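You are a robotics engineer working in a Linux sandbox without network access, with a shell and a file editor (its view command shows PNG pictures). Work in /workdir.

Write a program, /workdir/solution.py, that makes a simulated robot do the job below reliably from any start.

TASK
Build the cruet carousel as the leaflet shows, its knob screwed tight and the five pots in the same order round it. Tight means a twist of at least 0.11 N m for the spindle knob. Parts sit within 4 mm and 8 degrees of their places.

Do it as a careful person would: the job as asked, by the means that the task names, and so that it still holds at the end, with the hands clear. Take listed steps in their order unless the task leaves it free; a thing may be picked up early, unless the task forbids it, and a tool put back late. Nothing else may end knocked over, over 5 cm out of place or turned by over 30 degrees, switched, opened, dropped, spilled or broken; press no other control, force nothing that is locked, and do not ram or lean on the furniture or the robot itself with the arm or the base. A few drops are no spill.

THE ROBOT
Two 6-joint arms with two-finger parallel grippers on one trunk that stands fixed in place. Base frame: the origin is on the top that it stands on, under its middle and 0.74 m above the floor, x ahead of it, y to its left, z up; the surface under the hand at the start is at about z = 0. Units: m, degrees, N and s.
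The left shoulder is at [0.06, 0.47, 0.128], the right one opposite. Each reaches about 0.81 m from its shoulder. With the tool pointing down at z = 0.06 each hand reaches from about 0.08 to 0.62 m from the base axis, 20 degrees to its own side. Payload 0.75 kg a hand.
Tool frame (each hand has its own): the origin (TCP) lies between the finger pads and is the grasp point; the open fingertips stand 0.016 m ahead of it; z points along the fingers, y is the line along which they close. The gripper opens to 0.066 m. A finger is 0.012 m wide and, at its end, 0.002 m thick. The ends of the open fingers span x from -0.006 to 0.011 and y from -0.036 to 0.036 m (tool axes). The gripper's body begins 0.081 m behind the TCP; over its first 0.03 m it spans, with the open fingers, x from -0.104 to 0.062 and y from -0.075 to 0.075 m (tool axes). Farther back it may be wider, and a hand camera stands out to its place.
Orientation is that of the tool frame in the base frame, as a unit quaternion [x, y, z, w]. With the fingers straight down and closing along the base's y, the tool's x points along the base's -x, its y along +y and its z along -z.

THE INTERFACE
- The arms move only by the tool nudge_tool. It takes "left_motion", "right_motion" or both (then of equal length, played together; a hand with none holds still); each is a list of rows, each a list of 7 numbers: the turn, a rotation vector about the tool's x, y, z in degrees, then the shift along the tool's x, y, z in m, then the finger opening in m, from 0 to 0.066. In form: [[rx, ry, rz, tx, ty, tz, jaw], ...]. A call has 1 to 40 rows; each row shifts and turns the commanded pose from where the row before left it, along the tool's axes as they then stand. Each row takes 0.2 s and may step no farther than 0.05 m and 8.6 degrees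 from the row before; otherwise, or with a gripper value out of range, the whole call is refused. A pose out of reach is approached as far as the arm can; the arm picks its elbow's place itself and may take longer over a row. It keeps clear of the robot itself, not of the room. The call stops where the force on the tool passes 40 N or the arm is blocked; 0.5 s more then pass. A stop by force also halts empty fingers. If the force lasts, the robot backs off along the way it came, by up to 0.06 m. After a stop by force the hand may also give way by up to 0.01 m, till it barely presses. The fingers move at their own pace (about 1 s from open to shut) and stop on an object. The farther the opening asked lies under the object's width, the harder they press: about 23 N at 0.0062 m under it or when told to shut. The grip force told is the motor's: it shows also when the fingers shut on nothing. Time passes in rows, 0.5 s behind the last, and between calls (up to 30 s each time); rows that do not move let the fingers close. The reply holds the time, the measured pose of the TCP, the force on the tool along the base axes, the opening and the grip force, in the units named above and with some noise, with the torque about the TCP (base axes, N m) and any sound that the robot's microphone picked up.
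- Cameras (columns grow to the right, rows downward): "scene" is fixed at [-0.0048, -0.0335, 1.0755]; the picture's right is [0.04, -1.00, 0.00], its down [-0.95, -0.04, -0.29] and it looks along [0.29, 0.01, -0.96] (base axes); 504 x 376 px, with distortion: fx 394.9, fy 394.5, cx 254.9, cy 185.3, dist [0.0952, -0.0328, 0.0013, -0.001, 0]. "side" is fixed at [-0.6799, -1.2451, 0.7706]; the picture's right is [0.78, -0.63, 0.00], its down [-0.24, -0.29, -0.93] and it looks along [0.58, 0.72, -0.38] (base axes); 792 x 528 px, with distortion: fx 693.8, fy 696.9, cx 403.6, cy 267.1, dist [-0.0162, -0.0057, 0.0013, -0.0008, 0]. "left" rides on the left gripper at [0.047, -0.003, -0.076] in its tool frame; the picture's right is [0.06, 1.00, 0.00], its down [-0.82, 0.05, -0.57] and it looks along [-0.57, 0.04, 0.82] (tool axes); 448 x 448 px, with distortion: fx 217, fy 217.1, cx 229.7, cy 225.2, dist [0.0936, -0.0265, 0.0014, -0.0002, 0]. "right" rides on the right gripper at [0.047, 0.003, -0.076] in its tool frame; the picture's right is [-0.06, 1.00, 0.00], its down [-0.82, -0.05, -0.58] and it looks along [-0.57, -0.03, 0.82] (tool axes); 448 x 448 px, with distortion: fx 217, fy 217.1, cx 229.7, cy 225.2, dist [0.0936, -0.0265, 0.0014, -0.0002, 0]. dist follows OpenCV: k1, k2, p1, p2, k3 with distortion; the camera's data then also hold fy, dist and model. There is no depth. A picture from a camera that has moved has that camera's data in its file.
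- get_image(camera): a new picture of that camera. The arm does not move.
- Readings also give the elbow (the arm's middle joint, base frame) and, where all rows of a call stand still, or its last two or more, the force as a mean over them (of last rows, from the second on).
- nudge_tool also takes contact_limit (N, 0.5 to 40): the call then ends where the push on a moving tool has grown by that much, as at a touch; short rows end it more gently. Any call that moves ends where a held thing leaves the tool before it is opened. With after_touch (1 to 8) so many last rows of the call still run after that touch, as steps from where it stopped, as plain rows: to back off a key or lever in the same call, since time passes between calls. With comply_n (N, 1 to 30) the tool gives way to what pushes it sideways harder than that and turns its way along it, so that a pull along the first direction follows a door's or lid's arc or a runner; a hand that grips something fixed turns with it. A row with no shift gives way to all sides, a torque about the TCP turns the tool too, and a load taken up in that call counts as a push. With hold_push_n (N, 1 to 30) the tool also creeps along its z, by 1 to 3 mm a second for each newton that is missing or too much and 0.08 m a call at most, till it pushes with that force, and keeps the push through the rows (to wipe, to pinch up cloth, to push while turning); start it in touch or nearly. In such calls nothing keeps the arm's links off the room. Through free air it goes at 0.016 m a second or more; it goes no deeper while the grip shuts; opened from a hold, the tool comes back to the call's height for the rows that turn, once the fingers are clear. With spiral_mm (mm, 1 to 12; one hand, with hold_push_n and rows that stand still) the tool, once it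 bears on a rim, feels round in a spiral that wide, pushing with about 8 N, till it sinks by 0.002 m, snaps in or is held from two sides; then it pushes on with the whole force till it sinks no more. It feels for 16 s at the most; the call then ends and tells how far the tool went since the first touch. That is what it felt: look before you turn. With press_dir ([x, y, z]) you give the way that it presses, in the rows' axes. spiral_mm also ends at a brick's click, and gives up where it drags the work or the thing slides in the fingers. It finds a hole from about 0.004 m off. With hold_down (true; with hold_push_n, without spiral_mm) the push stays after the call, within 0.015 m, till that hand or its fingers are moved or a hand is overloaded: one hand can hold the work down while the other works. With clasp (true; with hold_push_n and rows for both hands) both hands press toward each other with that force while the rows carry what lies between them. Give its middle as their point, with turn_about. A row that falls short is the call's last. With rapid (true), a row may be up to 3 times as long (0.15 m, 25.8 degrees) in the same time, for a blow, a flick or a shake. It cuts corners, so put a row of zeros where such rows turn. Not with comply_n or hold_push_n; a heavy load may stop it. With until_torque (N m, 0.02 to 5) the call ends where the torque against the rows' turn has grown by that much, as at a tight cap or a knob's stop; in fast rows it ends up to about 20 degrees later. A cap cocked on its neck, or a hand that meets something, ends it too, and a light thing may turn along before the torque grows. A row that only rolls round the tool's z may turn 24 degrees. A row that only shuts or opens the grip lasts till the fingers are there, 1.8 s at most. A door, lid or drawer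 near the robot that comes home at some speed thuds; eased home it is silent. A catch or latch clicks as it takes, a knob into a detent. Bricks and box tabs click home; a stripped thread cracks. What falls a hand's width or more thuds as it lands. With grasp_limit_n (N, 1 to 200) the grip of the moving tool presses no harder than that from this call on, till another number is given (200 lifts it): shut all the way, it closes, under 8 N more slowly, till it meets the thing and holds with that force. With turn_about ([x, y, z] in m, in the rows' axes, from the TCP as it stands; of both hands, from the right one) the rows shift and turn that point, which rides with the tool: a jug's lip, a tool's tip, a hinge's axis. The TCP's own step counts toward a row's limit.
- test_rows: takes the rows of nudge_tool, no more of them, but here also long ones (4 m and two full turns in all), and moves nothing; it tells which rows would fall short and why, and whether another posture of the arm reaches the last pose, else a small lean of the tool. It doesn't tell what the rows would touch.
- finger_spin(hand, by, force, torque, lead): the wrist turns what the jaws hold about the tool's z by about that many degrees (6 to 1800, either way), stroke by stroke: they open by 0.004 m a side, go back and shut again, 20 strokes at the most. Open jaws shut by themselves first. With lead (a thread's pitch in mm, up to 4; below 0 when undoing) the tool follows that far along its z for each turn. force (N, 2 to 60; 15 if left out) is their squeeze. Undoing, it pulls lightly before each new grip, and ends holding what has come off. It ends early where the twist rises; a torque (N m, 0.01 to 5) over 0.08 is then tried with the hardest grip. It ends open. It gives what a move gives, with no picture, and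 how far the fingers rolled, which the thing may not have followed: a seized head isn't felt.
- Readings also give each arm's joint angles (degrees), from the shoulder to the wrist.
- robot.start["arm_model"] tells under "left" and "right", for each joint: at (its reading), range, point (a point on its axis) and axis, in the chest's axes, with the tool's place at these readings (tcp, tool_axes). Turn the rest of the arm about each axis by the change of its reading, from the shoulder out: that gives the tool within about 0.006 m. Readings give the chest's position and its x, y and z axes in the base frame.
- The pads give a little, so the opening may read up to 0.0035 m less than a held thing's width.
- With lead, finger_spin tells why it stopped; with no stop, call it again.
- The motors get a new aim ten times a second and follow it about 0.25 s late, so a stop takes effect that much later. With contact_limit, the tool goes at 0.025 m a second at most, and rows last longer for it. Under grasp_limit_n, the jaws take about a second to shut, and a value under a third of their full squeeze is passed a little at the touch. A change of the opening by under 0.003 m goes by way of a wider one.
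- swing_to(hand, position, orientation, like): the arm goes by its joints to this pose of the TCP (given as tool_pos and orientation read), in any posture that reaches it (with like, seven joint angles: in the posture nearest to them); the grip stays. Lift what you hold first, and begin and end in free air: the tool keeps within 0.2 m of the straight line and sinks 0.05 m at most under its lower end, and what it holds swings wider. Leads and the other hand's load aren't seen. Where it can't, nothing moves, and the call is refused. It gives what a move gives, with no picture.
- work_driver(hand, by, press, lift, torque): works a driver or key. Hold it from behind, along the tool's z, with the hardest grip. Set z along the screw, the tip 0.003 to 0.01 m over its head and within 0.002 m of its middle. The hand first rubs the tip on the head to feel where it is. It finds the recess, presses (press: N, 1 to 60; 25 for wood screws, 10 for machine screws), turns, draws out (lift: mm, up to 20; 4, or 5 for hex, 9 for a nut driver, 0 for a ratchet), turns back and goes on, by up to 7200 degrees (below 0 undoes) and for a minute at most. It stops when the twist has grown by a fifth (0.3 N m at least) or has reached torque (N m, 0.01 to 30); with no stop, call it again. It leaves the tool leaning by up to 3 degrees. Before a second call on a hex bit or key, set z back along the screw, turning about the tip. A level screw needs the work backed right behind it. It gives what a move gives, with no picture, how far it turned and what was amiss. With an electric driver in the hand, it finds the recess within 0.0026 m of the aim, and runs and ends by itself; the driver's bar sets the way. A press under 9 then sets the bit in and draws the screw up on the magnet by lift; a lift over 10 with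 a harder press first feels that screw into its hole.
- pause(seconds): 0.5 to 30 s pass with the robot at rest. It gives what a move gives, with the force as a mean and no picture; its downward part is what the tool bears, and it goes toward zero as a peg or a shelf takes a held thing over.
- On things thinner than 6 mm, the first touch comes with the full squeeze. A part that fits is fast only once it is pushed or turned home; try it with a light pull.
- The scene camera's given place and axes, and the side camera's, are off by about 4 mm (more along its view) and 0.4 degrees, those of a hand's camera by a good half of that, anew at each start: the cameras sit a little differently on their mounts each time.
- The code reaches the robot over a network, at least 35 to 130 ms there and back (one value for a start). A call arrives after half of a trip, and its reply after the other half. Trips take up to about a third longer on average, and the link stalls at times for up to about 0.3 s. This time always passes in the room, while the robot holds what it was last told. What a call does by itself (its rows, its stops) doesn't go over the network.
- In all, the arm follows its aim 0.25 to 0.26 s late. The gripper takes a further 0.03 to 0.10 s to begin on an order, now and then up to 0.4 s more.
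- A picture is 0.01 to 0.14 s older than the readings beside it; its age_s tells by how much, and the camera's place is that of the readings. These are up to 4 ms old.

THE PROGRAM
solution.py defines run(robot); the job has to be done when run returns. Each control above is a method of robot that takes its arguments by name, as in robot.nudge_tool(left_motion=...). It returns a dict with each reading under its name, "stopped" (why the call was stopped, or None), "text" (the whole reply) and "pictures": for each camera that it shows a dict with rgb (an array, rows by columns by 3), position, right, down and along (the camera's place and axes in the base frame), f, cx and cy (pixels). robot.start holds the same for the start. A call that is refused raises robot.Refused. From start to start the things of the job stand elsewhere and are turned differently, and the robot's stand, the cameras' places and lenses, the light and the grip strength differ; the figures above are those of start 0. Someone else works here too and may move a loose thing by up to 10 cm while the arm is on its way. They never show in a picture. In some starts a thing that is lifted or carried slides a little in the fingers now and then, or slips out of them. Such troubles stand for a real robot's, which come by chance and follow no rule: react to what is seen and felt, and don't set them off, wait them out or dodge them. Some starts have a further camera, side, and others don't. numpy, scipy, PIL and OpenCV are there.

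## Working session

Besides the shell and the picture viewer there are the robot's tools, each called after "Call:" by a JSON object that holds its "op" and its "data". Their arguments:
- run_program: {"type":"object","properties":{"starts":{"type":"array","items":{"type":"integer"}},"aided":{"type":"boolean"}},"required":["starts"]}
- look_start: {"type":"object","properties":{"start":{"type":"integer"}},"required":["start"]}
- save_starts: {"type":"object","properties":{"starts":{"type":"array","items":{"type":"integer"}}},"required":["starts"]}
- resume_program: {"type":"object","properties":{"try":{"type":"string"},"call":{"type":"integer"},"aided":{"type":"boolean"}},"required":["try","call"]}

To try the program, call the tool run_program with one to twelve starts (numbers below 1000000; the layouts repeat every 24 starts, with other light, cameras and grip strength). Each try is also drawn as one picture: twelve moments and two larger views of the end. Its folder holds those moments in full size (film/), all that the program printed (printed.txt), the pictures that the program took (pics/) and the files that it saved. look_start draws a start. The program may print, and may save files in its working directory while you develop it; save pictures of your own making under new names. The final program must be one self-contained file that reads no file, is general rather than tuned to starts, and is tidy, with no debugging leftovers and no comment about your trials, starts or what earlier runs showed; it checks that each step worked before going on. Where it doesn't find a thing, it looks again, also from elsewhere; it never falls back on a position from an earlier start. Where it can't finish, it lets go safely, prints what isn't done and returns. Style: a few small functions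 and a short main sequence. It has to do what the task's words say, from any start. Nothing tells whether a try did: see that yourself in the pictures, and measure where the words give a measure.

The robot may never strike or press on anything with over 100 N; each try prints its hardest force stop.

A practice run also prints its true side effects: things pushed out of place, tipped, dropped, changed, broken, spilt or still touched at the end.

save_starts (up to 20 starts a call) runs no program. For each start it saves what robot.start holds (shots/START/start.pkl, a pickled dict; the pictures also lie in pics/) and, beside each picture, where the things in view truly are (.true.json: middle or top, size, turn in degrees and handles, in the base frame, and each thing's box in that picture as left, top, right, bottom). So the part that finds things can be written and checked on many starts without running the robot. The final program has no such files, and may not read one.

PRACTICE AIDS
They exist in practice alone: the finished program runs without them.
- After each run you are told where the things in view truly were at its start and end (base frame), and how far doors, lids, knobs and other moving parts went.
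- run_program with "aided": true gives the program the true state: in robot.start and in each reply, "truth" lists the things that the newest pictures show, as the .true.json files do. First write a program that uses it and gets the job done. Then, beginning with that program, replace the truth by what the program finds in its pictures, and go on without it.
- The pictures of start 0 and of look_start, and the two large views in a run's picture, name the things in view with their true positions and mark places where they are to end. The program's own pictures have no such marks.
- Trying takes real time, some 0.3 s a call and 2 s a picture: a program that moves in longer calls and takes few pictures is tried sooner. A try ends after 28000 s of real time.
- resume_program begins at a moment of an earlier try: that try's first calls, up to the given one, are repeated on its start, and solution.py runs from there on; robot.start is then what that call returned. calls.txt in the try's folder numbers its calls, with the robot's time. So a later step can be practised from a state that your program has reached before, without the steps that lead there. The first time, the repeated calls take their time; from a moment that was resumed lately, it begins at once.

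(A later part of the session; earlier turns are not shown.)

```bash
cd /workdir && ls && wc -l src/* && cat build.sh && cat src/a_geom.py src/b_parts.py
```

```text
build.sh
cands.pkl
devarm.py
dv.py
full.pkl
kin.py
m1.py
m2.py
m3.py
m4.py
mock.py
obs.pkl
old
pics
rect.py
runs
shots
solution.py
src
start0
t1.py
t10.py
t11.py
t12.py
t13.py
t14.py
t15.py
t16.py
t17.py
t18.py
t19.py
t2.py
t20.py
t21.py
t22.py
t23.py
t3.py
t4.py
t5.py
t6.py
t7.py
t8.py
t9.py
t_plan.py
t_plan2.py
util.py
v
vis0.py
zoom.py
  130 src/a_geom.py
  159 src/b_parts.py
  171 src/c_arm.py
  322 src/d_plan.py
  332 src/e_see.py
  217 src/f_find.py
  219 src/g_job.py
   49 src/x_log.py
   53 src/y_aided.py
 1652 total
cat src/[a-w]_*.py src/x_log.py "$@" > solution.py && python -c "import ast;ast.parse(open('solution.py').read())"
"""Builds the cruet carousel: six rollers, the platter, the knob, five pots and the lid.

Poses are 4 x 4 matrices in the base frame, lengths are in m unless a table says mm.
Every part is round; its own z is its axis.
"""
from dataclasses import dataclass, replace
from functools import cached_property
from itertools import product

import cv2
import numpy as np
from scipy.ndimage import gaussian_filter1d, map_coordinates
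from scipy.optimize import least_squares
from scipy.spatial.transform import Rotation

MM, DEG = 1e-3, np.pi / 180
X, Y, Z = range(3)
UP = np.array([0.0, 0.0, 1.0])
inv, norm = np.linalg.inv, np.linalg.norm


class Failed(Exception):
    """A step did not work; the text tells why."""


# ---------------------------------------------------------------- geometry

def shift(x=0.0, y=0.0, z=0.0):
    x, y, z = np.broadcast_arrays(x, y, z)
    pose = np.tile(np.eye(4), x.shape + (1, 1))
    pose[..., :3, 3] = np.stack([x, y, z], -1)
    return pose


def rot(axis, angle):
    pose = np.tile(np.eye(4), np.shape(angle) + (1, 1))
    i, j = (axis + 1) % 3, (axis + 2) % 3
    pose[..., i, i] = pose[..., j, j] = np.cos(angle)
    pose[..., j, i], pose[..., i, j] = np.sin(angle), -np.sin(angle)
    return pose


def moved(pose, change):
    """The pose turned about its own origin by change[:3] and shifted by change[3:]."""
    change = np.asarray(change, float)
    out = np.array(np.broadcast_to(pose, np.broadcast_shapes(pose.shape, change.shape[:-1] + (4, 4))))
    out[..., :3, :3] = Rotation.from_rotvec(change[..., :3]).as_matrix() @ pose[..., :3, :3]
    out[..., :3, 3] += change[..., 3:]
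    return out


def difference(a, b):
    """The change that moves pose b to pose a."""
    turn = Rotation.from_matrix(a[..., :3, :3] @ b[..., :3, :3].swapaxes(-1, -2)).as_rotvec()
    return np.concatenate([turn, a[..., :3, 3] - b[..., :3, 3]], -1)


def turn_between(a, b):
    """The least rotation vector that takes direction a to direction b."""
    axis = np.cross(a, b)
    sine = norm(axis, axis=-1, keepdims=True)
    return axis / np.maximum(sine, 1e-9) * np.arctan2(sine, np.sum(a * b, -1, keepdims=True))


def apply(pose, points):
    return points @ pose[..., :3, :3].swapaxes(-1, -2) + pose[..., None, :3, 3]


def around(count):
    return np.arange(count) * 2 * np.pi / count


def heading(pose, axis=X):
    return np.arctan2(pose[1, axis], pose[0, axis])


def apart(a, b):
    """Level distance between two poses."""
    return norm(a[..., :2, 3] - b[..., :2, 3], axis=-1)


# ---------------------------------------------------------------- the arms' kinematics

SHOULDER = {'left': (0.06, 0.47, 0.128), 'right': (0.06, -0.47, 0.128)}
READING_SIGN = {'left': np.array([-1, 1, 1, -1, 1, -1]), 'right': np.ones(6)}
RISE, CRANK, FOREARM, HAND = 0.3, 0.06, 0.3, 0.2
UPPER_ARM, STRAIGHT = np.hypot(RISE, CRANK), np.arctan2(CRANK, RISE)
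JOINT_MIN = np.array([-165, -95, 30, -150, 15, -165]) * DEG
JOINT_MAX = np.array([165, 65, 168, 150, 120, 165]) * DEG
DOWN = rot(Y, np.pi)


def links(shoulder, q):
    """The frames of the upper arm, the forearm and the tool."""
    q = np.moveaxis(q, -1, 0)
    upper = shift(*shoulder) @ rot(Z, q[0]) @ rot(Y, q[1])
    fore = upper @ shift(CRANK, 0, RISE) @ rot(Y, q[2])
    tool = fore @ shift(z=FOREARM) @ rot(Z, q[3]) @ rot(Y, q[4]) @ rot(Z, q[5]) @ shift(z=HAND)
    return upper, fore, tool


def tool_at(shoulder, q):
    return links(shoulder, q)[2]


def joints_for(shoulder, tool, stretch=False):
    """Joint angles for tool poses, NaN where out of reach; with stretch, as far as the arm goes."""
    wrist = tool[..., :3, 3] - HAND * tool[..., :3, Z] - shoulder
    cosine = (np.sum(wrist ** 2, -1) - UPPER_ARM ** 2 - FOREARM ** 2) / (2 * UPPER_ARM * FOREARM)
    bend = np.arccos(np.clip(cosine, -1, np.cos(JOINT_MIN[2] - STRAIGHT + 1e-3) if stretch else 1))
    waist = np.arctan2(wrist[..., Y], wrist[..., X])
    pitch = (np.arctan2(norm(wrist[..., :2], axis=-1), wrist[..., Z])
             - np.arctan2(FOREARM * np.sin(bend), UPPER_ARM + FOREARM * np.cos(bend)))
    m = rot(Y, -pitch - bend) @ rot(Z, -waist) @ tool
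    q = np.stack([waist, pitch - STRAIGHT, bend + STRAIGHT, np.arctan2(m[..., 1, 2], m[..., 0, 2]),
                  np.arccos(np.clip(m[..., 2, 2], -1, 1)), np.arctan2(m[..., 2, 1], -m[..., 2, 0])], -1)
    return np.where(in_range(q)[..., None], q, np.nan)


def in_range(q):
    return np.all((q >= JOINT_MIN) & (q <= JOINT_MAX), -1)


def levers(q):
    """How far the arm reaches out beyond each joint: a measure of the weight that the joint bears."""
    q = np.moveaxis(q, -1, 0)
    hand = HAND * (np.sin(q[1] + q[2]) * np.cos(q[4]) + np.cos(q[1] + q[2]) * np.sin(q[4]) * np.cos(q[3]))
    fore = FOREARM * np.sin(q[1] + q[2]) + 0.4 * hand
    sideways = HAND * np.sin(q[1] + q[2]) * np.sin(q[4]) * np.sin(q[3])
    return np.stack([0 * hand, UPPER_ARM * np.sin(q[1] + STRAIGHT) + 0.6 * fore, fore, -sideways, hand, 0 * hand], -1)


# ---------------------------------------------------------------- the things (sizes in mm)

def drum(radius, low, high, x=0, y=0):
    """A solid: its pose and its half length, half width, corner radius and half height."""
    return shift(x * MM, y * MM, (low + high) / 2 * MM), np.array([0, 0, radius, (high - low) / 2]) * MM


def block(length, width, low, high, x=0, y=0):
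    return (shift(x * MM, y * MM, (low + high) / 2 * MM),
            np.array([length / 2, width / 2, 0, (high - low) / 2]) * MM)


def corners(solid):
    """Points that span the solid."""
    pose, (length, width, radius, half) = solid
    x, y = np.cos(around(16) + 0.1), np.sin(around(16) + 0.1)
    rim = np.c_[radius * x + length * np.sign(x), radius * y + width * np.sign(y), 0 * x]
    return apply(pose, np.vstack([rim - half * UP, rim + half * UP]))


def placed(pose, solids):
    return [(pose @ own, size) for own, size in solids]


FORK_RADIUS, AXLE_HEIGHT, RING_RADIUS, PLATTER_HEIGHT, SHOULDER_HEIGHT = 74.35, 31.7, 75.0, 43.7, 92.0
CRADLES = [(x, y + side) for x in (-45, -115) for y in (-80, 0, 80) for side in (-10, 10)]
TRAY = [block(330, 280, -20, 5), block(330, 6, 0, 12, 0, 137), block(330, 6, 0, 12, 0, -137),
        block(6, 280, 0, 12, 162, 0), block(6, 280, 0, 12, -162, 0)]
CRUET = [drum(23, 0, 60), drum(18, 60, 68), drum(14, 68, 86), drum(25, 77, 86)]
SHAKER = [drum(23, 0, 53), drum(20, 53, 64)]
SOLIDS = {
    'base': [drum(100, -20, 17.6), drum(6, 0, 102)] + [
        solid for angle in around(6) for solid in placed(rot(Z, angle), [block(25.5, 14.6, 0, 39.2, FORK_RADIUS)])],
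    'roller': [drum(12, -5.5, 5.5), drum(2.5, -15, 15)],
    'platter': [drum(110, 0, 12), drum(16, 0, 46)],
    'knob': [drum(11, 0, 14), drum(15, 14, 28)],
    'vinegar': CRUET, 'soy': CRUET, 'pepper': SHAKER, 'salt': SHAKER,
    'chilli': [drum(23, 0, 46)],
    'lid': [drum(23.5, 0, 12), drum(7.5, 12, 28)],
    'roller tray': TRAY + [block(14.6, 5.4, 0, 26, x, y) for x, y in CRADLES],
    'platter tray': TRAY,
    'leaflet': placed(rot(Y, 25 * DEG), [block(200, 420, -30, 310, 100)]),
}
POLE = drum(50, 0, 40, -5), drum(36, 0, 130, -5), *placed(shift(-0.01, 0, 0.12) @ rot(Y, -19 * DEG), [drum(24, 0, 700)])
MOUNTS = [solid for x, y, _ in SHOULDER.values()
          for solid in placed(shift(x, y), [drum(104, -20, 22), drum(68, 0, 165), block(140, 130, 0, 80, -130)])]
POTS = ('vinegar', 'soy', 'salt', 'pepper', 'chilli')      # clockwise from above, as in the leaflet
WEIGHT = {'platter': 1.5, **dict.fromkeys(POTS, 0.6)}       # roughly, against one another
WHEEL_TURNS = (90, 80, 100, 70, 110, 60, 120, 50, 130)
LEANS = (0, 10, -10, 20, -20, 30, -30, 40, -40, 50, -50)

# Where a part is gripped: height on its axis, width there, how far ahead of the TCP that point lies,
# the opening before the grip, and the angles between the fingers and the part's axis.
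GRIPS = {
    'roller': (0, 24, 8, 38, WHEEL_TURNS),
    'platter': (32, 32, 2, 60, (0, 10, 20, 30)),
    'knob': (21, 30, 3, 50, (0,)),
    'vinegar': (43, 46, 2, 66, LEANS), 'soy': (43, 46, 2, 66, LEANS),
    'salt': (40, 46, 2, 66, LEANS), 'pepper': (40, 46, 2, 66, LEANS),
    'chilli': (34, 46, 5, 66, LEANS),
    'lid': (23, 15, 9, 40, LEANS[:7]),
}


@dataclass(eq=False)
class Thing:
    kind: str
    pose: np.ndarray
    seat: 'Seat' = None

    @property
    def fitted(self):
        return self.seat is not None

    @property
    def middle(self):
        return self.solids[0][0][:3, 3]

    @property
    def solids(self):
        return placed(self.pose, SOLIDS[self.kind])


@dataclass(eq=False)
class Grip:
    """The tool's pose in the part's frame, the part's width there and the opening to come with."""
    pose: np.ndarray
    width: float
    opening: float
    cost: float
    drop: float = 0.0       # how far above its seat the part has to be let go


def grips_of(kind):
    height, width, depth, opening, angles = GRIPS[kind]
    pads = shift(0 if kind == 'knob' else -3 * MM, 0, -depth * MM)      # the knob lies on the wrist's axis
    grips = [Grip(shift(z=height * MM) @ rot(Y, -angle * DEG) @ DOWN @ pads, width * MM, opening * MM,
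                  abs(angle - angles[0]) / 20) for angle in angles]
    if kind == 'roller':    # in a tight place: by the wheel's faces, the fingertips just above the axle
        grips.append(Grip(rot(X, np.pi / 2) @ shift(-5.5 * MM, 0, -19 * MM), 11 * MM, 22 * MM, 4.0, 6 * MM))
    return grips


def surface_points(solids):
    """Points on the rims and the underside of round solids."""
    points = []
    for pose, (_, _, radius, half) in solids:
        for r, z in product(np.arange(radius, 0, -0.015), np.linspace(-half, half, 2 + int(half / 0.015))):
            angles = around(max(8, int(r * 2 * np.pi / 0.012)))
            points.append(apply(pose, np.stack([r * np.cos(angles), r * np.sin(angles), z + 0 * angles], 1)))
    return np.vstack(points)


# The robot as balls (x, y, z, radius): a finger from its inner face, the hand in the tool's frame, the links.
FINGER = np.array([(x, r, z, r) for z, r, xs in [
    (14.5, 1.5, (3, 6, 9)), (11, 2, (2, 5.5, 9)), (6.5, 3, (0, 4, 8.5)), (0, 4.5, (-2, 3, 8)), (-9, 6, (-5, 1, 7.5)),
    (-20, 8, (-9, -1, 7)), (-32, 10, (-13, -1, 11)), (-44, 11, (-17, -1, 15)), (-57, 11, (-21, -1, 18))]
    for x in xs]) * MM
BODY = np.array([(x, y, -84, 17) for x in (-14, 14) for y in range(-60, 61, 15)]
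                + [(38, 0, -82, 13), (52, 0, -82, 13)]
                + [(x, y, -112, 25) for x in (-45, -68, -92) for y in (-13, 13)]
                + [(-10, 0, z, 42) for z in (-130, -165, -200)]) * MM
UPPER_BALLS = np.array([(0, 0, z, 40) for z in (170, 210, 250, 295)] + [(60, 0, 300, 45)]) * MM
FORE_BALLS = np.array([(0, 0, z, 42) for z in range(50, 300, 45)]) * MM


def robot_balls(shoulder, q, opening, load=np.zeros((0, 3))):
    """Centres and radii of the balls that cover the arm; load holds points in the tool's frame."""
    finger = FINGER + (0, opening / 2, 0, 0)
    hand = np.vstack([finger, finger * (1, -1, 1, 1), BODY, np.c_[load, np.zeros(len(load))]])
    groups = UPPER_BALLS, FORE_BALLS, hand
    centres = [apply(frame, balls[:, :3]) for frame, balls in zip(links(shoulder, q), groups)]
    return np.concatenate(centres, -2), np.vstack(groups)[:, 3]


def distance(solid, points):
    """How far the points lie outside the solid (below 0: inside)."""
    pose, (length, width, radius, height) = solid
    x, y, z = np.moveaxis(np.abs((points - pose[:3, 3]) @ pose[:3, :3]) - (length, width, height), -1, 0)
    flat = np.hypot(np.maximum(x, 0), np.maximum(y, 0)) + np.minimum(np.maximum(x, y), 0) - radius
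    return np.hypot(np.maximum(flat, 0), np.maximum(z, 0)) + np.minimum(np.maximum(flat, z), 0)


def clearance(centres, radii, solids, enough=0.025):
    """The least gap between the solids and each set of balls, up to the given gap."""
    order = np.resize(np.arange(len(radii)), (-(-len(radii) // 9), 9))       # boxes of nine balls are tested first
    centres, radii = centres[:, order], radii[order]
    low, high = (centres - radii[..., None]).min(2) - enough, (centres + radii[..., None]).max(2) + enough
    lowest, highest, gap = low.min((0, 1)), high.max((0, 1)), np.full(low.shape[:2], enough)
    for pose, size in solids:
        extent = np.abs(pose[:3, :3]) @ (size[0] + size[2], size[1] + size[2], size[3])
        least, most = pose[:3, 3] - extent, pose[:3, 3] + extent
        if np.all(lowest < most) and np.all(highest > least):
            i, j = np.nonzero(np.all((low < most) & (high > least), 2))
            if len(i):
                gap[i, j] = np.minimum(gap[i, j], (distance((pose, size), centres[i, j]) - radii[j]).min(1))
    return gap.min(1)
```

```bash
cd /workdir && cat src/c_arm.py src/d_plan.py
```

```text
# ---------------------------------------------------------------- moving an arm

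# A soft joint comes to rest beside its aim by a + b * lever + way * (c + d * |lever|) + e * lever degrees, where way
# is the sign of its last motion and e stands for the load. These are first guesses; each move refines them.
LAG = np.array([[0, 0, -0.17, 0, 0], [0.45, 2.5, -0.42, -1.7, 0], [0.15, 0, -0.55, 0, 0],
                [0, 0, -0.18, 0, 0], [0.15, 0, -0.25, 0, 0], [0, 0, -0.25, 0, 0]]) * DEG
LAG_DOUBT = np.array([[0.05, 0, 0.08, 0, 0], [0.3, 1.2, 0.2, 0.8, 1.5], [0.3, 1.0, 0.2, 0.5, 1.5],
                      [0.1, 0.5, 0.1, 0, 1.5], [0.15, 1.0, 0.1, 0, 1.5], [0.1, 0, 0.1, 0, 0]]) * DEG
LAG_SCATTER = np.array([0.07, 0.2, 0.3, 0.15, 0.25, 0.2]) * DEG
# What the readings may be off by: six joint angles, the sag of shoulder and elbow, the camera's mount, the shoulder's place.
ERROR_DOUBT = np.r_[np.array([2.5] * 6 + [1.0] * 2 + [0.3] * 3) * DEG, np.array([2, 2, 2, 8, 3, 1.5]) * MM]
WIDE = 0.066
PARKED = np.array([0, -22, 75, 0, 105, 0]) * DEG


def lag_terms(q, way):
    lever = levers(q)
    return np.stack([np.ones_like(lever), lever, way, way * np.abs(lever), lever], -1)


def true_joints(q, errors):
    return q + errors[:6] + levers(q) * np.r_[0, errors[6:8], 0, 0, 0]


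class Arm:
    """One arm, with what is known of its readings' errors and of its joints' friction."""

    def __init__(self, robot, side):
        self.robot, self.side = robot, side
        self.errors, self.sightings = np.zeros(len(ERROR_DOUBT)), []
        self.lag, self.lag_doubt = LAG.copy(), LAG_DOUBT[:, None] ** 2 * np.eye(5)
        self.way, self.jaw = np.zeros(6), WIDE
        self.carry(None)
        self.take(robot.start)
        self.lose_aim()
        self.mount = inv(tool_at(SHOULDER[side], self.read)) @ camera_pose(robot.start['pictures'][side])

    def take(self, reply):
        """Notes the readings; the rounded joint angles are refined by the tool's position."""
        q = np.array(reply[self.side + '_joint angles'])[[0, 1, 3, 4, 5, 6]] * READING_SIGN[self.side] * DEG
        places = tool_at(SHOULDER[self.side], q + np.vstack([np.zeros(6), 1e-5 * np.eye(6)]))[:, :3, 3]
        slope = (places[1:] - places[0]).T / 1e-5
        miss = reply[self.side + '_tool_pos'] - places[0]
        self.read = q + slope.T @ np.linalg.solve(slope @ slope.T + 0.01 * np.eye(3), miss)
        self.width, self.reply = reply[self.side + '_grip_width'], reply

    @property
    def shoulder(self):
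        return SHOULDER[self.side] + self.errors[14:]

    @property
    def q(self):
        return true_joints(self.read, self.errors)

    @property
    def tool(self):
        return tool_at(self.shoulder, self.q)

    def lose_aim(self):
        """After a stop the commanded pose is only roughly known."""
        self.aim, self.aim_known = self.read.copy(), False
        self.way, self.turned_at = np.zeros(6), self.read.copy()

    def expected_lag(self, q):
        return np.sum(self.lag * lag_terms(q, self.way), 1)

    def restore_aim(self):
        """In free air: commands the present pose anew, so that rows start from a known pose."""
        if not self.aim_known:
            self.lose_aim()
            self.aim = self.read - self.expected_lag(self.read)
            pose = tool_at(SHOULDER[self.side], self.aim)
            self.take(self.robot.swing_to(hand=self.side, position=pose[:3, 3].tolist(),
                                          orientation=Rotation.from_matrix(pose[:3, :3]).as_quat().tolist()))
            self.aim_known = True

    def nudge(self, rows, **options):
        self.take(self.robot.nudge_tool(**{self.side + '_motion': np.asarray(rows).tolist()}, **options))
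        return self.reply

    def aims_along(self, path):
        """The joint aims that carry the soft joints along the path. A joint that hardly moves keeps its present lag."""
        aims, farthest = [], self.read
        surplus = self.read - self.aim - self.expected_lag(self.read)
        for q in 2 * path - self.errors[:6] - true_joints(path - self.errors[:6], self.errors):
            turns = ((q - farthest) * self.way <= 0) & (np.abs(q - farthest) > LAG_SCATTER / 2)
            self.way = np.where(turns, np.sign(q - farthest), self.way)
            self.turned_at = np.where(turns, farthest, self.turned_at)
            farthest = np.where((q - farthest) * self.way > 0, q, farthest)
            surplus = np.where(turns, 0, surplus)
            aims.append(q - self.expected_lag(q) - surplus * np.exp(-np.abs(q - self.read) / (0.6 * DEG)))
        return aims

    def rows_through(self, aims):
        poses = [tool_at(self.shoulder, self.aim)]
        for a, b in zip([self.aim] + aims, aims):
            change = difference(tool_at(self.shoulder, b), poses[-1])
            count = int(max(norm(change[:3]) / (8.2 * DEG), norm(change[3:]) / 0.047)) + 1
            poses += list(tool_at(self.shoulder, np.linspace(a, b, count + 1)[1:]))
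        steps = inv(poses[:-1]) @ poses[1:]
        return np.c_[Rotation.from_matrix(steps[:, :3, :3]).as_rotvec(degrees=True), steps[:, :3, 3],
                     np.full(len(steps), self.jaw)]

    def follow(self, path, touching=False):
        """Moves through the joint angles of the path, one row for each."""
        aims = self.aims_along(np.reshape(path, (-1, 6)))
        rows = self.rows_through(aims)
        for first in range(0, len(rows), 40):
            reply = self.nudge(rows[first:first + 40])
            if reply['stopped'] or 'out of reach' in reply['text']:
                self.lose_aim()
                raise Failed(f"the {self.side} arm was stopped: {reply['stopped'] or 'out of reach'}")
        self.aim = aims[-1]
        if self.aim_known and not touching:
            self.learn_lag()

    def learn_lag(self):
        """One Kalman step for the lag of each joint that has run some way."""
        terms, misses = lag_terms(self.read, self.way), self.read - self.aim - self.expected_lag(self.read)
        for j in np.flatnonzero((self.read - self.turned_at) * self.way > 0.7 * DEG):
            doubt = self.lag_doubt[j] + np.diag(LAG_DOUBT[j] ** 2) / 200
            gain = doubt @ terms[j] / (terms[j] @ doubt @ terms[j] + LAG_SCATTER[j] ** 2)
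            self.lag[j] += gain * misses[j]
            self.lag_doubt[j] = doubt - np.outer(gain, terms[j] @ doubt)

    def carry(self, thing, in_hand=None):
        """Notes a new load, or none; its share of the lag is learnt afresh."""
        self.held, self.in_hand = thing, in_hand
        self.lag[:, 4] = self.lag_doubt[:, 4] = self.lag_doubt[:, :, 4] = 0
        if thing:
            self.lag_doubt[:, 4, 4] = (LAG_DOUBT[:, 4] * WEIGHT.get(thing.kind, 0)) ** 2

    def set_jaw(self, opening):
        self.jaw = opening
        self.nudge([[0] * 6 + [opening]])

    def roll(self, angle, step, **options):
        """Turns the wrist alone, in rows of at most the given step."""
        count = int(abs(angle) / step) + 1
        reply = self.nudge([[0, 0, angle / count / DEG, 0, 0, 0, self.jaw]] * count, **options)
        self.aim[5] += angle
        if reply['stopped']:
            self.lose_aim()
        return reply

    def press(self, force, **options):
        """Lets the tool creep straight down till it pushes with the force."""
        self.nudge([[0] * 6 + [self.jaw]] * 2, hold_push_n=force, press_dir=(-self.tool[Z, :3]).tolist(), **options)
        self.lose_aim()

    def line(self, goal, step=0.012):
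        """Joint angles along the straight way from here to the goal pose, ending gently."""
        change = difference(goal, self.tool)
        count = int(max(norm(change[3:]), 0.1 * norm(change[:3])) / step) + 2
        share = 1 - np.linspace(1, 0, count + 1)[1:, None] ** 1.5
        path = joints_for(self.shoulder, moved(self.tool, share * change), stretch=True)
        if np.isnan(path).any():
            raise Failed(f'the {self.side} arm does not reach')
        return path

    def trim(self, goal, within):
        """Takes out what is left of the level offset from the goal, by the waist and the wrist alone."""
        light = np.eye(6)[[0, 3, 4]]
        for _ in range(3):
            miss = (goal - self.tool)[:2, 3]
            if norm(miss) < within:
                break
            slope = (tool_at(self.shoulder, self.q + 1e-5 * light) - self.tool)[:, :2, 3].T / 1e-5
            self.follow(self.q + 0.8 * np.linalg.pinv(slope) @ miss @ light, touching=True)


# ---------------------------------------------------------------- planning

JOINT_PACE = np.array([0.5, 0.5, 0.35, 0.2, 0.25, 0.12])       # rough tool travel for a radian of each joint


@dataclass(eq=False)
class Seat:
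    """A place for a part, in the frame of the thing that holds it (None: the table)."""
    holder: Thing
    local: np.ndarray
    cost: float = 0.0

    @property
    def pose(self):
        return self.holder.pose @ self.local if self.holder else self.local


@dataclass(eq=False)
class Choice:
    """One way to take a part to a seat; pick is the tool's pose at the part."""
    thing: Thing
    arm: Arm
    grip: Grip
    pick: np.ndarray
    seat: Seat
    cost: float


class World:
    """The arms and the things, as last seen."""

    def __init__(self, robot):
        self.robot, self.things = robot, []
        self.arms = [Arm(robot, side) for side in SHOULDER]
        self.chance = np.random.default_rng(0)

    def all(self, *kinds):
        return [thing for thing in self.things if thing.kind in kinds]

    def one(self, kind):
        if not self.all(kind):
            raise Failed(f'the {kind} was not found')
        return self.all(kind)[0]

    def loose(self, *kinds):
        return [thing for thing in self.all(*kinds) if not thing.fitted and all(thing is not arm.held for arm in self.arms)]

    def wanted(self, kind):
        """How many parts of that kind are still to be fitted."""
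        return (6 if kind == 'roller' else 1) - sum(thing.fitted for thing in self.all(kind))

    def record(self, seen):
        """Notes a sighting, as a new thing or as one known near there."""
        for thing in self.loose(seen.kind):
            if norm(thing.middle - seen.middle) < 0.018:
                thing.pose = seen.pose
                return thing
        self.things.insert(0, seen)
        return seen

    def move(self, holder, pose):
        """Gives the thing a new pose; what is fitted to it goes along."""
        change, holder.pose = pose @ inv(holder.pose), pose
        for thing in self.things:
            if thing.fitted and thing.seat.holder is holder:
                self.move(thing, change @ thing.pose)

    def other(self, arm):
        return self.arms[arm is self.arms[0]]

    def solids(self, *but):
        """What stands in the way. The walls are taken to stand close behind the outermost things."""
        held = [arm.held for arm in self.arms]
        far, left = np.max([(0.61, 0.52)] + [thing.pose[:2, 3] for thing in self.all(*GRIPS)], 0) / MM
        room = [block(4000, 4000, -100, 0), block(200, 4000, 0, 2000, far + 170), block(4000, 200, 0, 2000, 0, left + 190)]
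        return room + list(POLE) + MOUNTS + [solid for thing in self.things
                                             if thing not in but and thing not in held for solid in thing.solids]

    def gaps(self, arm, q, opening, load=np.zeros((0, 3)), but=()):
        """The arm's clearance in each posture; far below 0 for those out of reach."""
        gap, good = np.full(len(q), -1.0), in_range(q)
        if good.any():
            gap[good] = clearance(*robot_balls(arm.shoulder, q[good], opening, load), self.solids(*but))
        return gap


def strain(q):
    """A cost for postures near the end of a joint's range."""
    slack = np.minimum(q - JOINT_MIN, JOINT_MAX - q) / DEG
    return np.nan_to_num(np.sum(np.clip(1 - slack / 20, 0, 1) ** 2, -1) * 2, nan=np.inf)


def travel_between(a, b):
    return norm((a - b) * JOINT_PACE, axis=-1)


def legs_through(arm, waypoints):
    """Dense joint angles through the waypoints. A held part keeps its axis as level as it is at the ends."""
    legs = [np.linspace(a, b, int(travel_between(a, b) / 0.008) + 2) for a, b in zip(waypoints, waypoints[1:])]
    if arm.held and arm.held.kind != 'roller':
        for i, leg in enumerate(legs):
            tools = tool_at(arm.shoulder, leg)
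            axes = (tools @ arm.in_hand)[:, :3, Z]
            if min(axes[0, Z], axes[-1, Z]) > 0.95:
                wanted = np.linspace(axes[0], axes[-1], len(leg))
                wrists = moved(tools @ shift(z=-HAND), np.c_[turn_between(axes, wanted), np.zeros((len(leg), 3))])
                legs[i] = joints_for(arm.shoulder, wrists @ shift(z=HAND))
    return legs


def is_clear(world, arm, legs, margin, but):
    """Whether the way keeps the margin, which may shrink toward ends that are tight themselves."""
    path = np.vstack(legs)
    steps = travel_between(path[1:], path[:-1])
    if not np.all(steps < 0.04):
        return False
    load = apply(arm.in_hand, surface_points(SOLIDS[arm.held.kind])) if arm.held else np.zeros((0, 3))
    centres, radii = robot_balls(arm.shoulder, path, max(arm.width, arm.jaw), load)
    gap = clearance(centres, radii, world.solids(*but))
    run = np.r_[0, np.cumsum(steps)]
    needed = np.minimum(min(gap[0], 0.01) + 0.15 * run, min(gap[-1], 0.01) + 0.15 * (run[-1] - run)) - 1.5 * MM
    return np.all(gap >= np.minimum(needed, margin))


def route(world, arm, start, goal, margin=0.02, but=()):
    """Legs from one posture to another: straight, over a raised way, or by a detour."""
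    def raised(q, height):
        return joints_for(arm.shoulder, shift(z=height) @ tool_at(arm.shoulder, q), stretch=True)

    heights = (0, 0.03, 0.06, 0.1, 0.15, 0.22)
    ways = [[raised(q, h) for q, h in zip((start, goal), pair) if h] for pair in sorted(product(heights, heights), key=sum)]
    for _ in range(80):
        a, b = (raised(q, world.chance.choice(heights[1:5])) for q in (start, goal))
        via = a + (b - a) * world.chance.uniform(0.2, 0.8) + world.chance.normal(size=6) * (15, 12, 15, 0, 0, 0) * DEG
        via[4] += np.sum((a + b)[[1, 2, 4]]) / 2 - np.sum(via[[1, 2, 4]])
        if arm.held and in_range(via):
            pose = tool_at(arm.shoulder, via)
            axes = (tool_at(arm.shoulder, np.array([via, b])) @ arm.in_hand)[:, :3, Z]
            via = joints_for(arm.shoulder, moved(pose, np.r_[turn_between(*axes) * (axes[1, Z] > 0.95), 0, 0, 0]), True)
        ways.append([a, via, b])
    for way in ways:
        if not np.isnan(way).any():
            legs = legs_through(arm, [start] + way + [goal])
            if is_clear(world, arm, legs, margin, but):
                return legs
    raise Failed(f'no free way for the {arm.side} arm')


def paced(shoulder, leg, stride):
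    """Picks from a dense leg one posture for each row, so that the tool starts and stops gently."""
    tools = tool_at(shoulder, leg)
    change = difference(tools[1:], tools[:-1])
    run = np.r_[0, np.cumsum(np.maximum(norm(change[:, 3:], axis=1), norm(change[:, :3], axis=1) * stride / (7.5 * DEG)))]
    count = int(np.ceil(run[-1] / stride)) + 1
    strides = np.minimum(1, 0.5 * np.minimum(np.arange(count) + 1, count - np.arange(count)))
    stops = np.cumsum(strides) / strides.sum() * run[-1]
    return np.stack([np.interp(stops, run, angles) for angles in leg.T], 1)


def travel(world, arm, goal, lead_in=np.zeros((0, 6)), but=()):
    """Takes the arm to the goal posture by a free way, after the given first rows."""
    legs = route(world, arm, lead_in[-1] if len(lead_in) else arm.q, goal, but=but)
    if not len(lead_in):
        arm.restore_aim()
    stride = 0.03 if arm.held and arm.held.kind != 'roller' else 0.042
    arm.follow(np.vstack([lead_in] + [paced(arm.shoulder, leg, stride) for leg in legs]))


def make_room(world, arm):
    """Parks the other arm."""
    other = world.other(arm)
    if travel_between(other.q, PARKED) > 0.1:
        travel(world, other, PARKED)


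def viewpoint(world, arm, target, range_, near):
    """The free posture nearest to the given one from which the hand's camera has the target in plain view."""
    target = np.asarray(target, float)
    bearing = np.arctan2(*(target - arm.shoulder)[[Y, X]])
    lean, roll, far = map(np.array, zip(*product(np.arange(-30, 61, 10), np.arange(-150, 151, 15), (1, 1.15, 1.4))))
    sight = arm.mount[:3, 3] + range_ * far[:, None] * (-np.sin(8 * DEG), 0, np.cos(8 * DEG))
    tools = shift(*target) @ rot(Z, bearing) @ rot(Y, -lean * DEG) @ DOWN @ rot(Z, roll * DEG) @ shift(*-sight.T)
    q = joints_for(arm.shoulder, tools)
    cost = travel_between(q, near) * 10 + strain(q) + np.abs(lean) / 60 + 3 * (far - 1)
    cost += 30 * np.clip(0.115 - tools[:, Z, 3], 0, None)
    best = np.argsort(cost)[:120]
    best = best[world.gaps(arm, q[best], WIDE) > 0.02]
    if not len(best):
        raise Failed(f'the {arm.side} arm has no view of the place')
    return q[best[0]]


# ---------------------------------------------------------------- choosing a grip

HOVER = {'roller': 0.023, 'platter': 0.068, 'knob': 0.015, 'lid': 0.016}
BACK_OFF = 0.055
AWKWARD = 12            # a cost above which other ways are tried


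def hover_height(kind):
    return HOVER.get(kind, 0.018)


def turned_poses(kind, pose):
    """All poses in which the round part looks the same."""
    poses = pose @ rot(Z, around(48 if kind == 'roller' else 24))
    return np.vstack([poses, poses @ DOWN]) if kind == 'roller' else poses


def stand_costs(world, arm, thing, grip, tools, opening, but):
    """What it costs to have the tool at these poses, to lift it from there and to back off from there."""
    cost, good = np.full(len(tools), np.inf), np.flatnonzero(tools[:, Z, Z] < -0.5)
    q = joints_for(arm.shoulder, tools[good])
    above = joints_for(arm.shoulder, shift(z=hover_height(thing.kind)) @ tools[good])
    good, q, above = (a[in_range(q) & in_range(above)] for a in (good, q, above))
    gap = np.minimum(world.gaps(arm, q, opening, but=but), world.gaps(arm, above, grip.width, but=but))
    for back in (0.3, 0.6, 1):
        behind = joints_for(arm.shoulder, tools[good] @ shift(z=-back * BACK_OFF), stretch=True)
        gap = np.minimum(gap, world.gaps(arm, behind, opening, but=but))
    lean = np.arccos(np.clip(-tools[good, Z, Z], -1, 1))
    tight = np.where(gap > 0.5 * MM, 12 * np.exp(-gap / (2 * MM)) + np.exp(-gap / (8 * MM)), np.inf)
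    cost[good] = tight + strain(q) + strain(above) + (lean / (25 * DEG)) ** 2 + 0.2 * np.abs(q[:, 5])
    return cost


def best_put(world, arm, thing, grip, seats, near=None):
    """The cheapest way to hold the gripped thing in one of the seats: cost, seat and the tool's pose."""
    ends = np.array([turned_poses(thing.kind, seat.pose) for seat in seats])
    tools = shift(z=grip.drop) @ ends.reshape(-1, 4, 4) @ grip.pose
    outward = (ends - world.one('base').pose)[..., :2, 3].reshape(-1, 2)
    camera_outside = np.sum(tools[:, :2, X] * outward, 1).clip(-0.07, 0.07) / 0.07
    holder = [world.one('base')] if thing.kind == 'platter' else []
    cost = (stand_costs(world, arm, thing, grip, tools, grip.width + 0.008, [thing] + holder)
            + np.repeat([seat.cost for seat in seats], ends.shape[1]) + camera_outside)
    if near is not None:
        cost += np.minimum(norm(difference(tools, near)[:, :3], axis=1) / (5 * DEG), 4)
    best = np.argmin(cost)
    return cost[best], seats[best // ends.shape[1]], tools[best]


def choices(world, thing, seats, arms=None):
    """Ways to take the thing to one of the seats, the best first."""
    found, poses = [], turned_poses(thing.kind, thing.pose)
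    for arm, grip in product(arms or world.arms, grips_of(thing.kind)):
        picks = poses @ grip.pose
        costs = stand_costs(world, arm, thing, grip, picks, grip.opening, [thing])
        if np.isfinite(costs).any():
            cost, seat, _ = best_put(world, arm, thing, grip, seats)
            if np.isfinite(cost):
                found.append(Choice(thing, arm, grip, picks[np.argmin(costs)], seat, grip.cost + costs.min() + cost))
    return sorted(found, key=lambda choice: choice.cost)


def free_spots(world, thing, count=4):
    """Seats on the bare table, near its middle and well away from everything else."""
    hub = world.one('base').pose[:3, 3]
    spots = np.array([(x, y, 0.012) for x in np.arange(0.07, 0.52, 0.02) for y in np.arange(-0.2, 0.46, 0.02)])
    room = np.min([distance(solid, spots) for solid in world.solids(thing)[1:]], 0)
    cost = 20 * np.abs(spots[:, Y]) + 8 * spots[:, X] + 100 * np.clip(0.075 - room, 0, None)
    cost[(room < 0.035) | (norm(spots - hub, axis=1) < 0.145)] = np.inf
    seats = []
    while len(seats) < count and np.isfinite(cost).any():
        spot = spots[np.argmin(cost)]
        seats.append(Seat(None, shift(*spot[:2]), cost.min() / 2))
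        cost[norm(spots - spot, axis=1) < 0.06] = np.inf
    if thing.kind == 'roller':
        lying = shift(z=12 * MM) @ rot(Z, around(6) / 2) @ rot(Y, np.pi / 2)
        return [Seat(None, seat.local @ pose, seat.cost) for seat in seats for pose in lying]
    return seats


def by_relay(world, thing, seats):
    """The best first leg of a way that sets the thing down on the table and grips it anew; its cost is that of both."""
    start, found = thing.pose, []
    for spot in free_spots(world, thing, 2 if thing.kind == 'roller' else 4):
        for first in choices(world, thing, [spot])[:1]:
            thing.pose = spot.pose
            for second in choices(world, thing, seats)[:1]:
                first.cost += second.cost
                found.append(first)
            thing.pose = start
    return sorted(found, key=lambda choice: choice.cost)


def ways_for(world, thing, seats):
    """Ways to the seats, the best first: straight there or, if that is awkward, by way of the table."""
    found = choices(world, thing, seats)
    if not found or found[0].cost - found[0].seat.cost > AWKWARD:
        found = sorted(found + by_relay(world, thing, seats), key=lambda choice: choice.cost)
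    return found


def next_move(world, thing, seats):
    """The move that brings the thing nearer to its seat; it may be that of a loose neighbour which is in the way."""
    found = ways_for(world, thing, seats)
    if not found or found[0].cost - found[0].seat.cost > AWKWARD:
        everything = world.things
        loose = [other for other in world.all(*GRIPS) if not other.fitted and other is not thing]
        world.things = [other for other in everything if other not in loose]
        freed = ways_for(world, thing, seats)
        world.things = everything
        if freed and (not found or freed[0].cost < found[0].cost - 6):
            arm, stands = freed[0].arm, freed[0].pick @ shift(z=-BACK_OFF * np.linspace(0, 1, 4))
            balls = robot_balls(arm.shoulder, joints_for(arm.shoulder, stands, stretch=True), freed[0].grip.opening)
            gap, other = min(((clearance(*balls, other.solids).min(), other) for other in loose), key=lambda pair: pair[0])
            if gap < 4 * MM:
                found = choices(world, other, free_spots(world, other))[:1] + found
    if not found:
        raise Failed(f'no grip on the {thing.kind} is free')
    return found[0]


def fork_seats(base):
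    seat = shift(FORK_RADIUS * MM, 0, AXLE_HEIGHT * MM) @ rot(Y, np.pi / 2)
    return [Seat(base, rot(Z, angle) @ seat) for angle in around(6)]


def ring_seats(platter):
    """The five rings, clockwise from above."""
    return [Seat(platter, rot(Z, -angle) @ shift(RING_RADIUS * MM, 0, 6 * MM)) for angle in around(5)]
```

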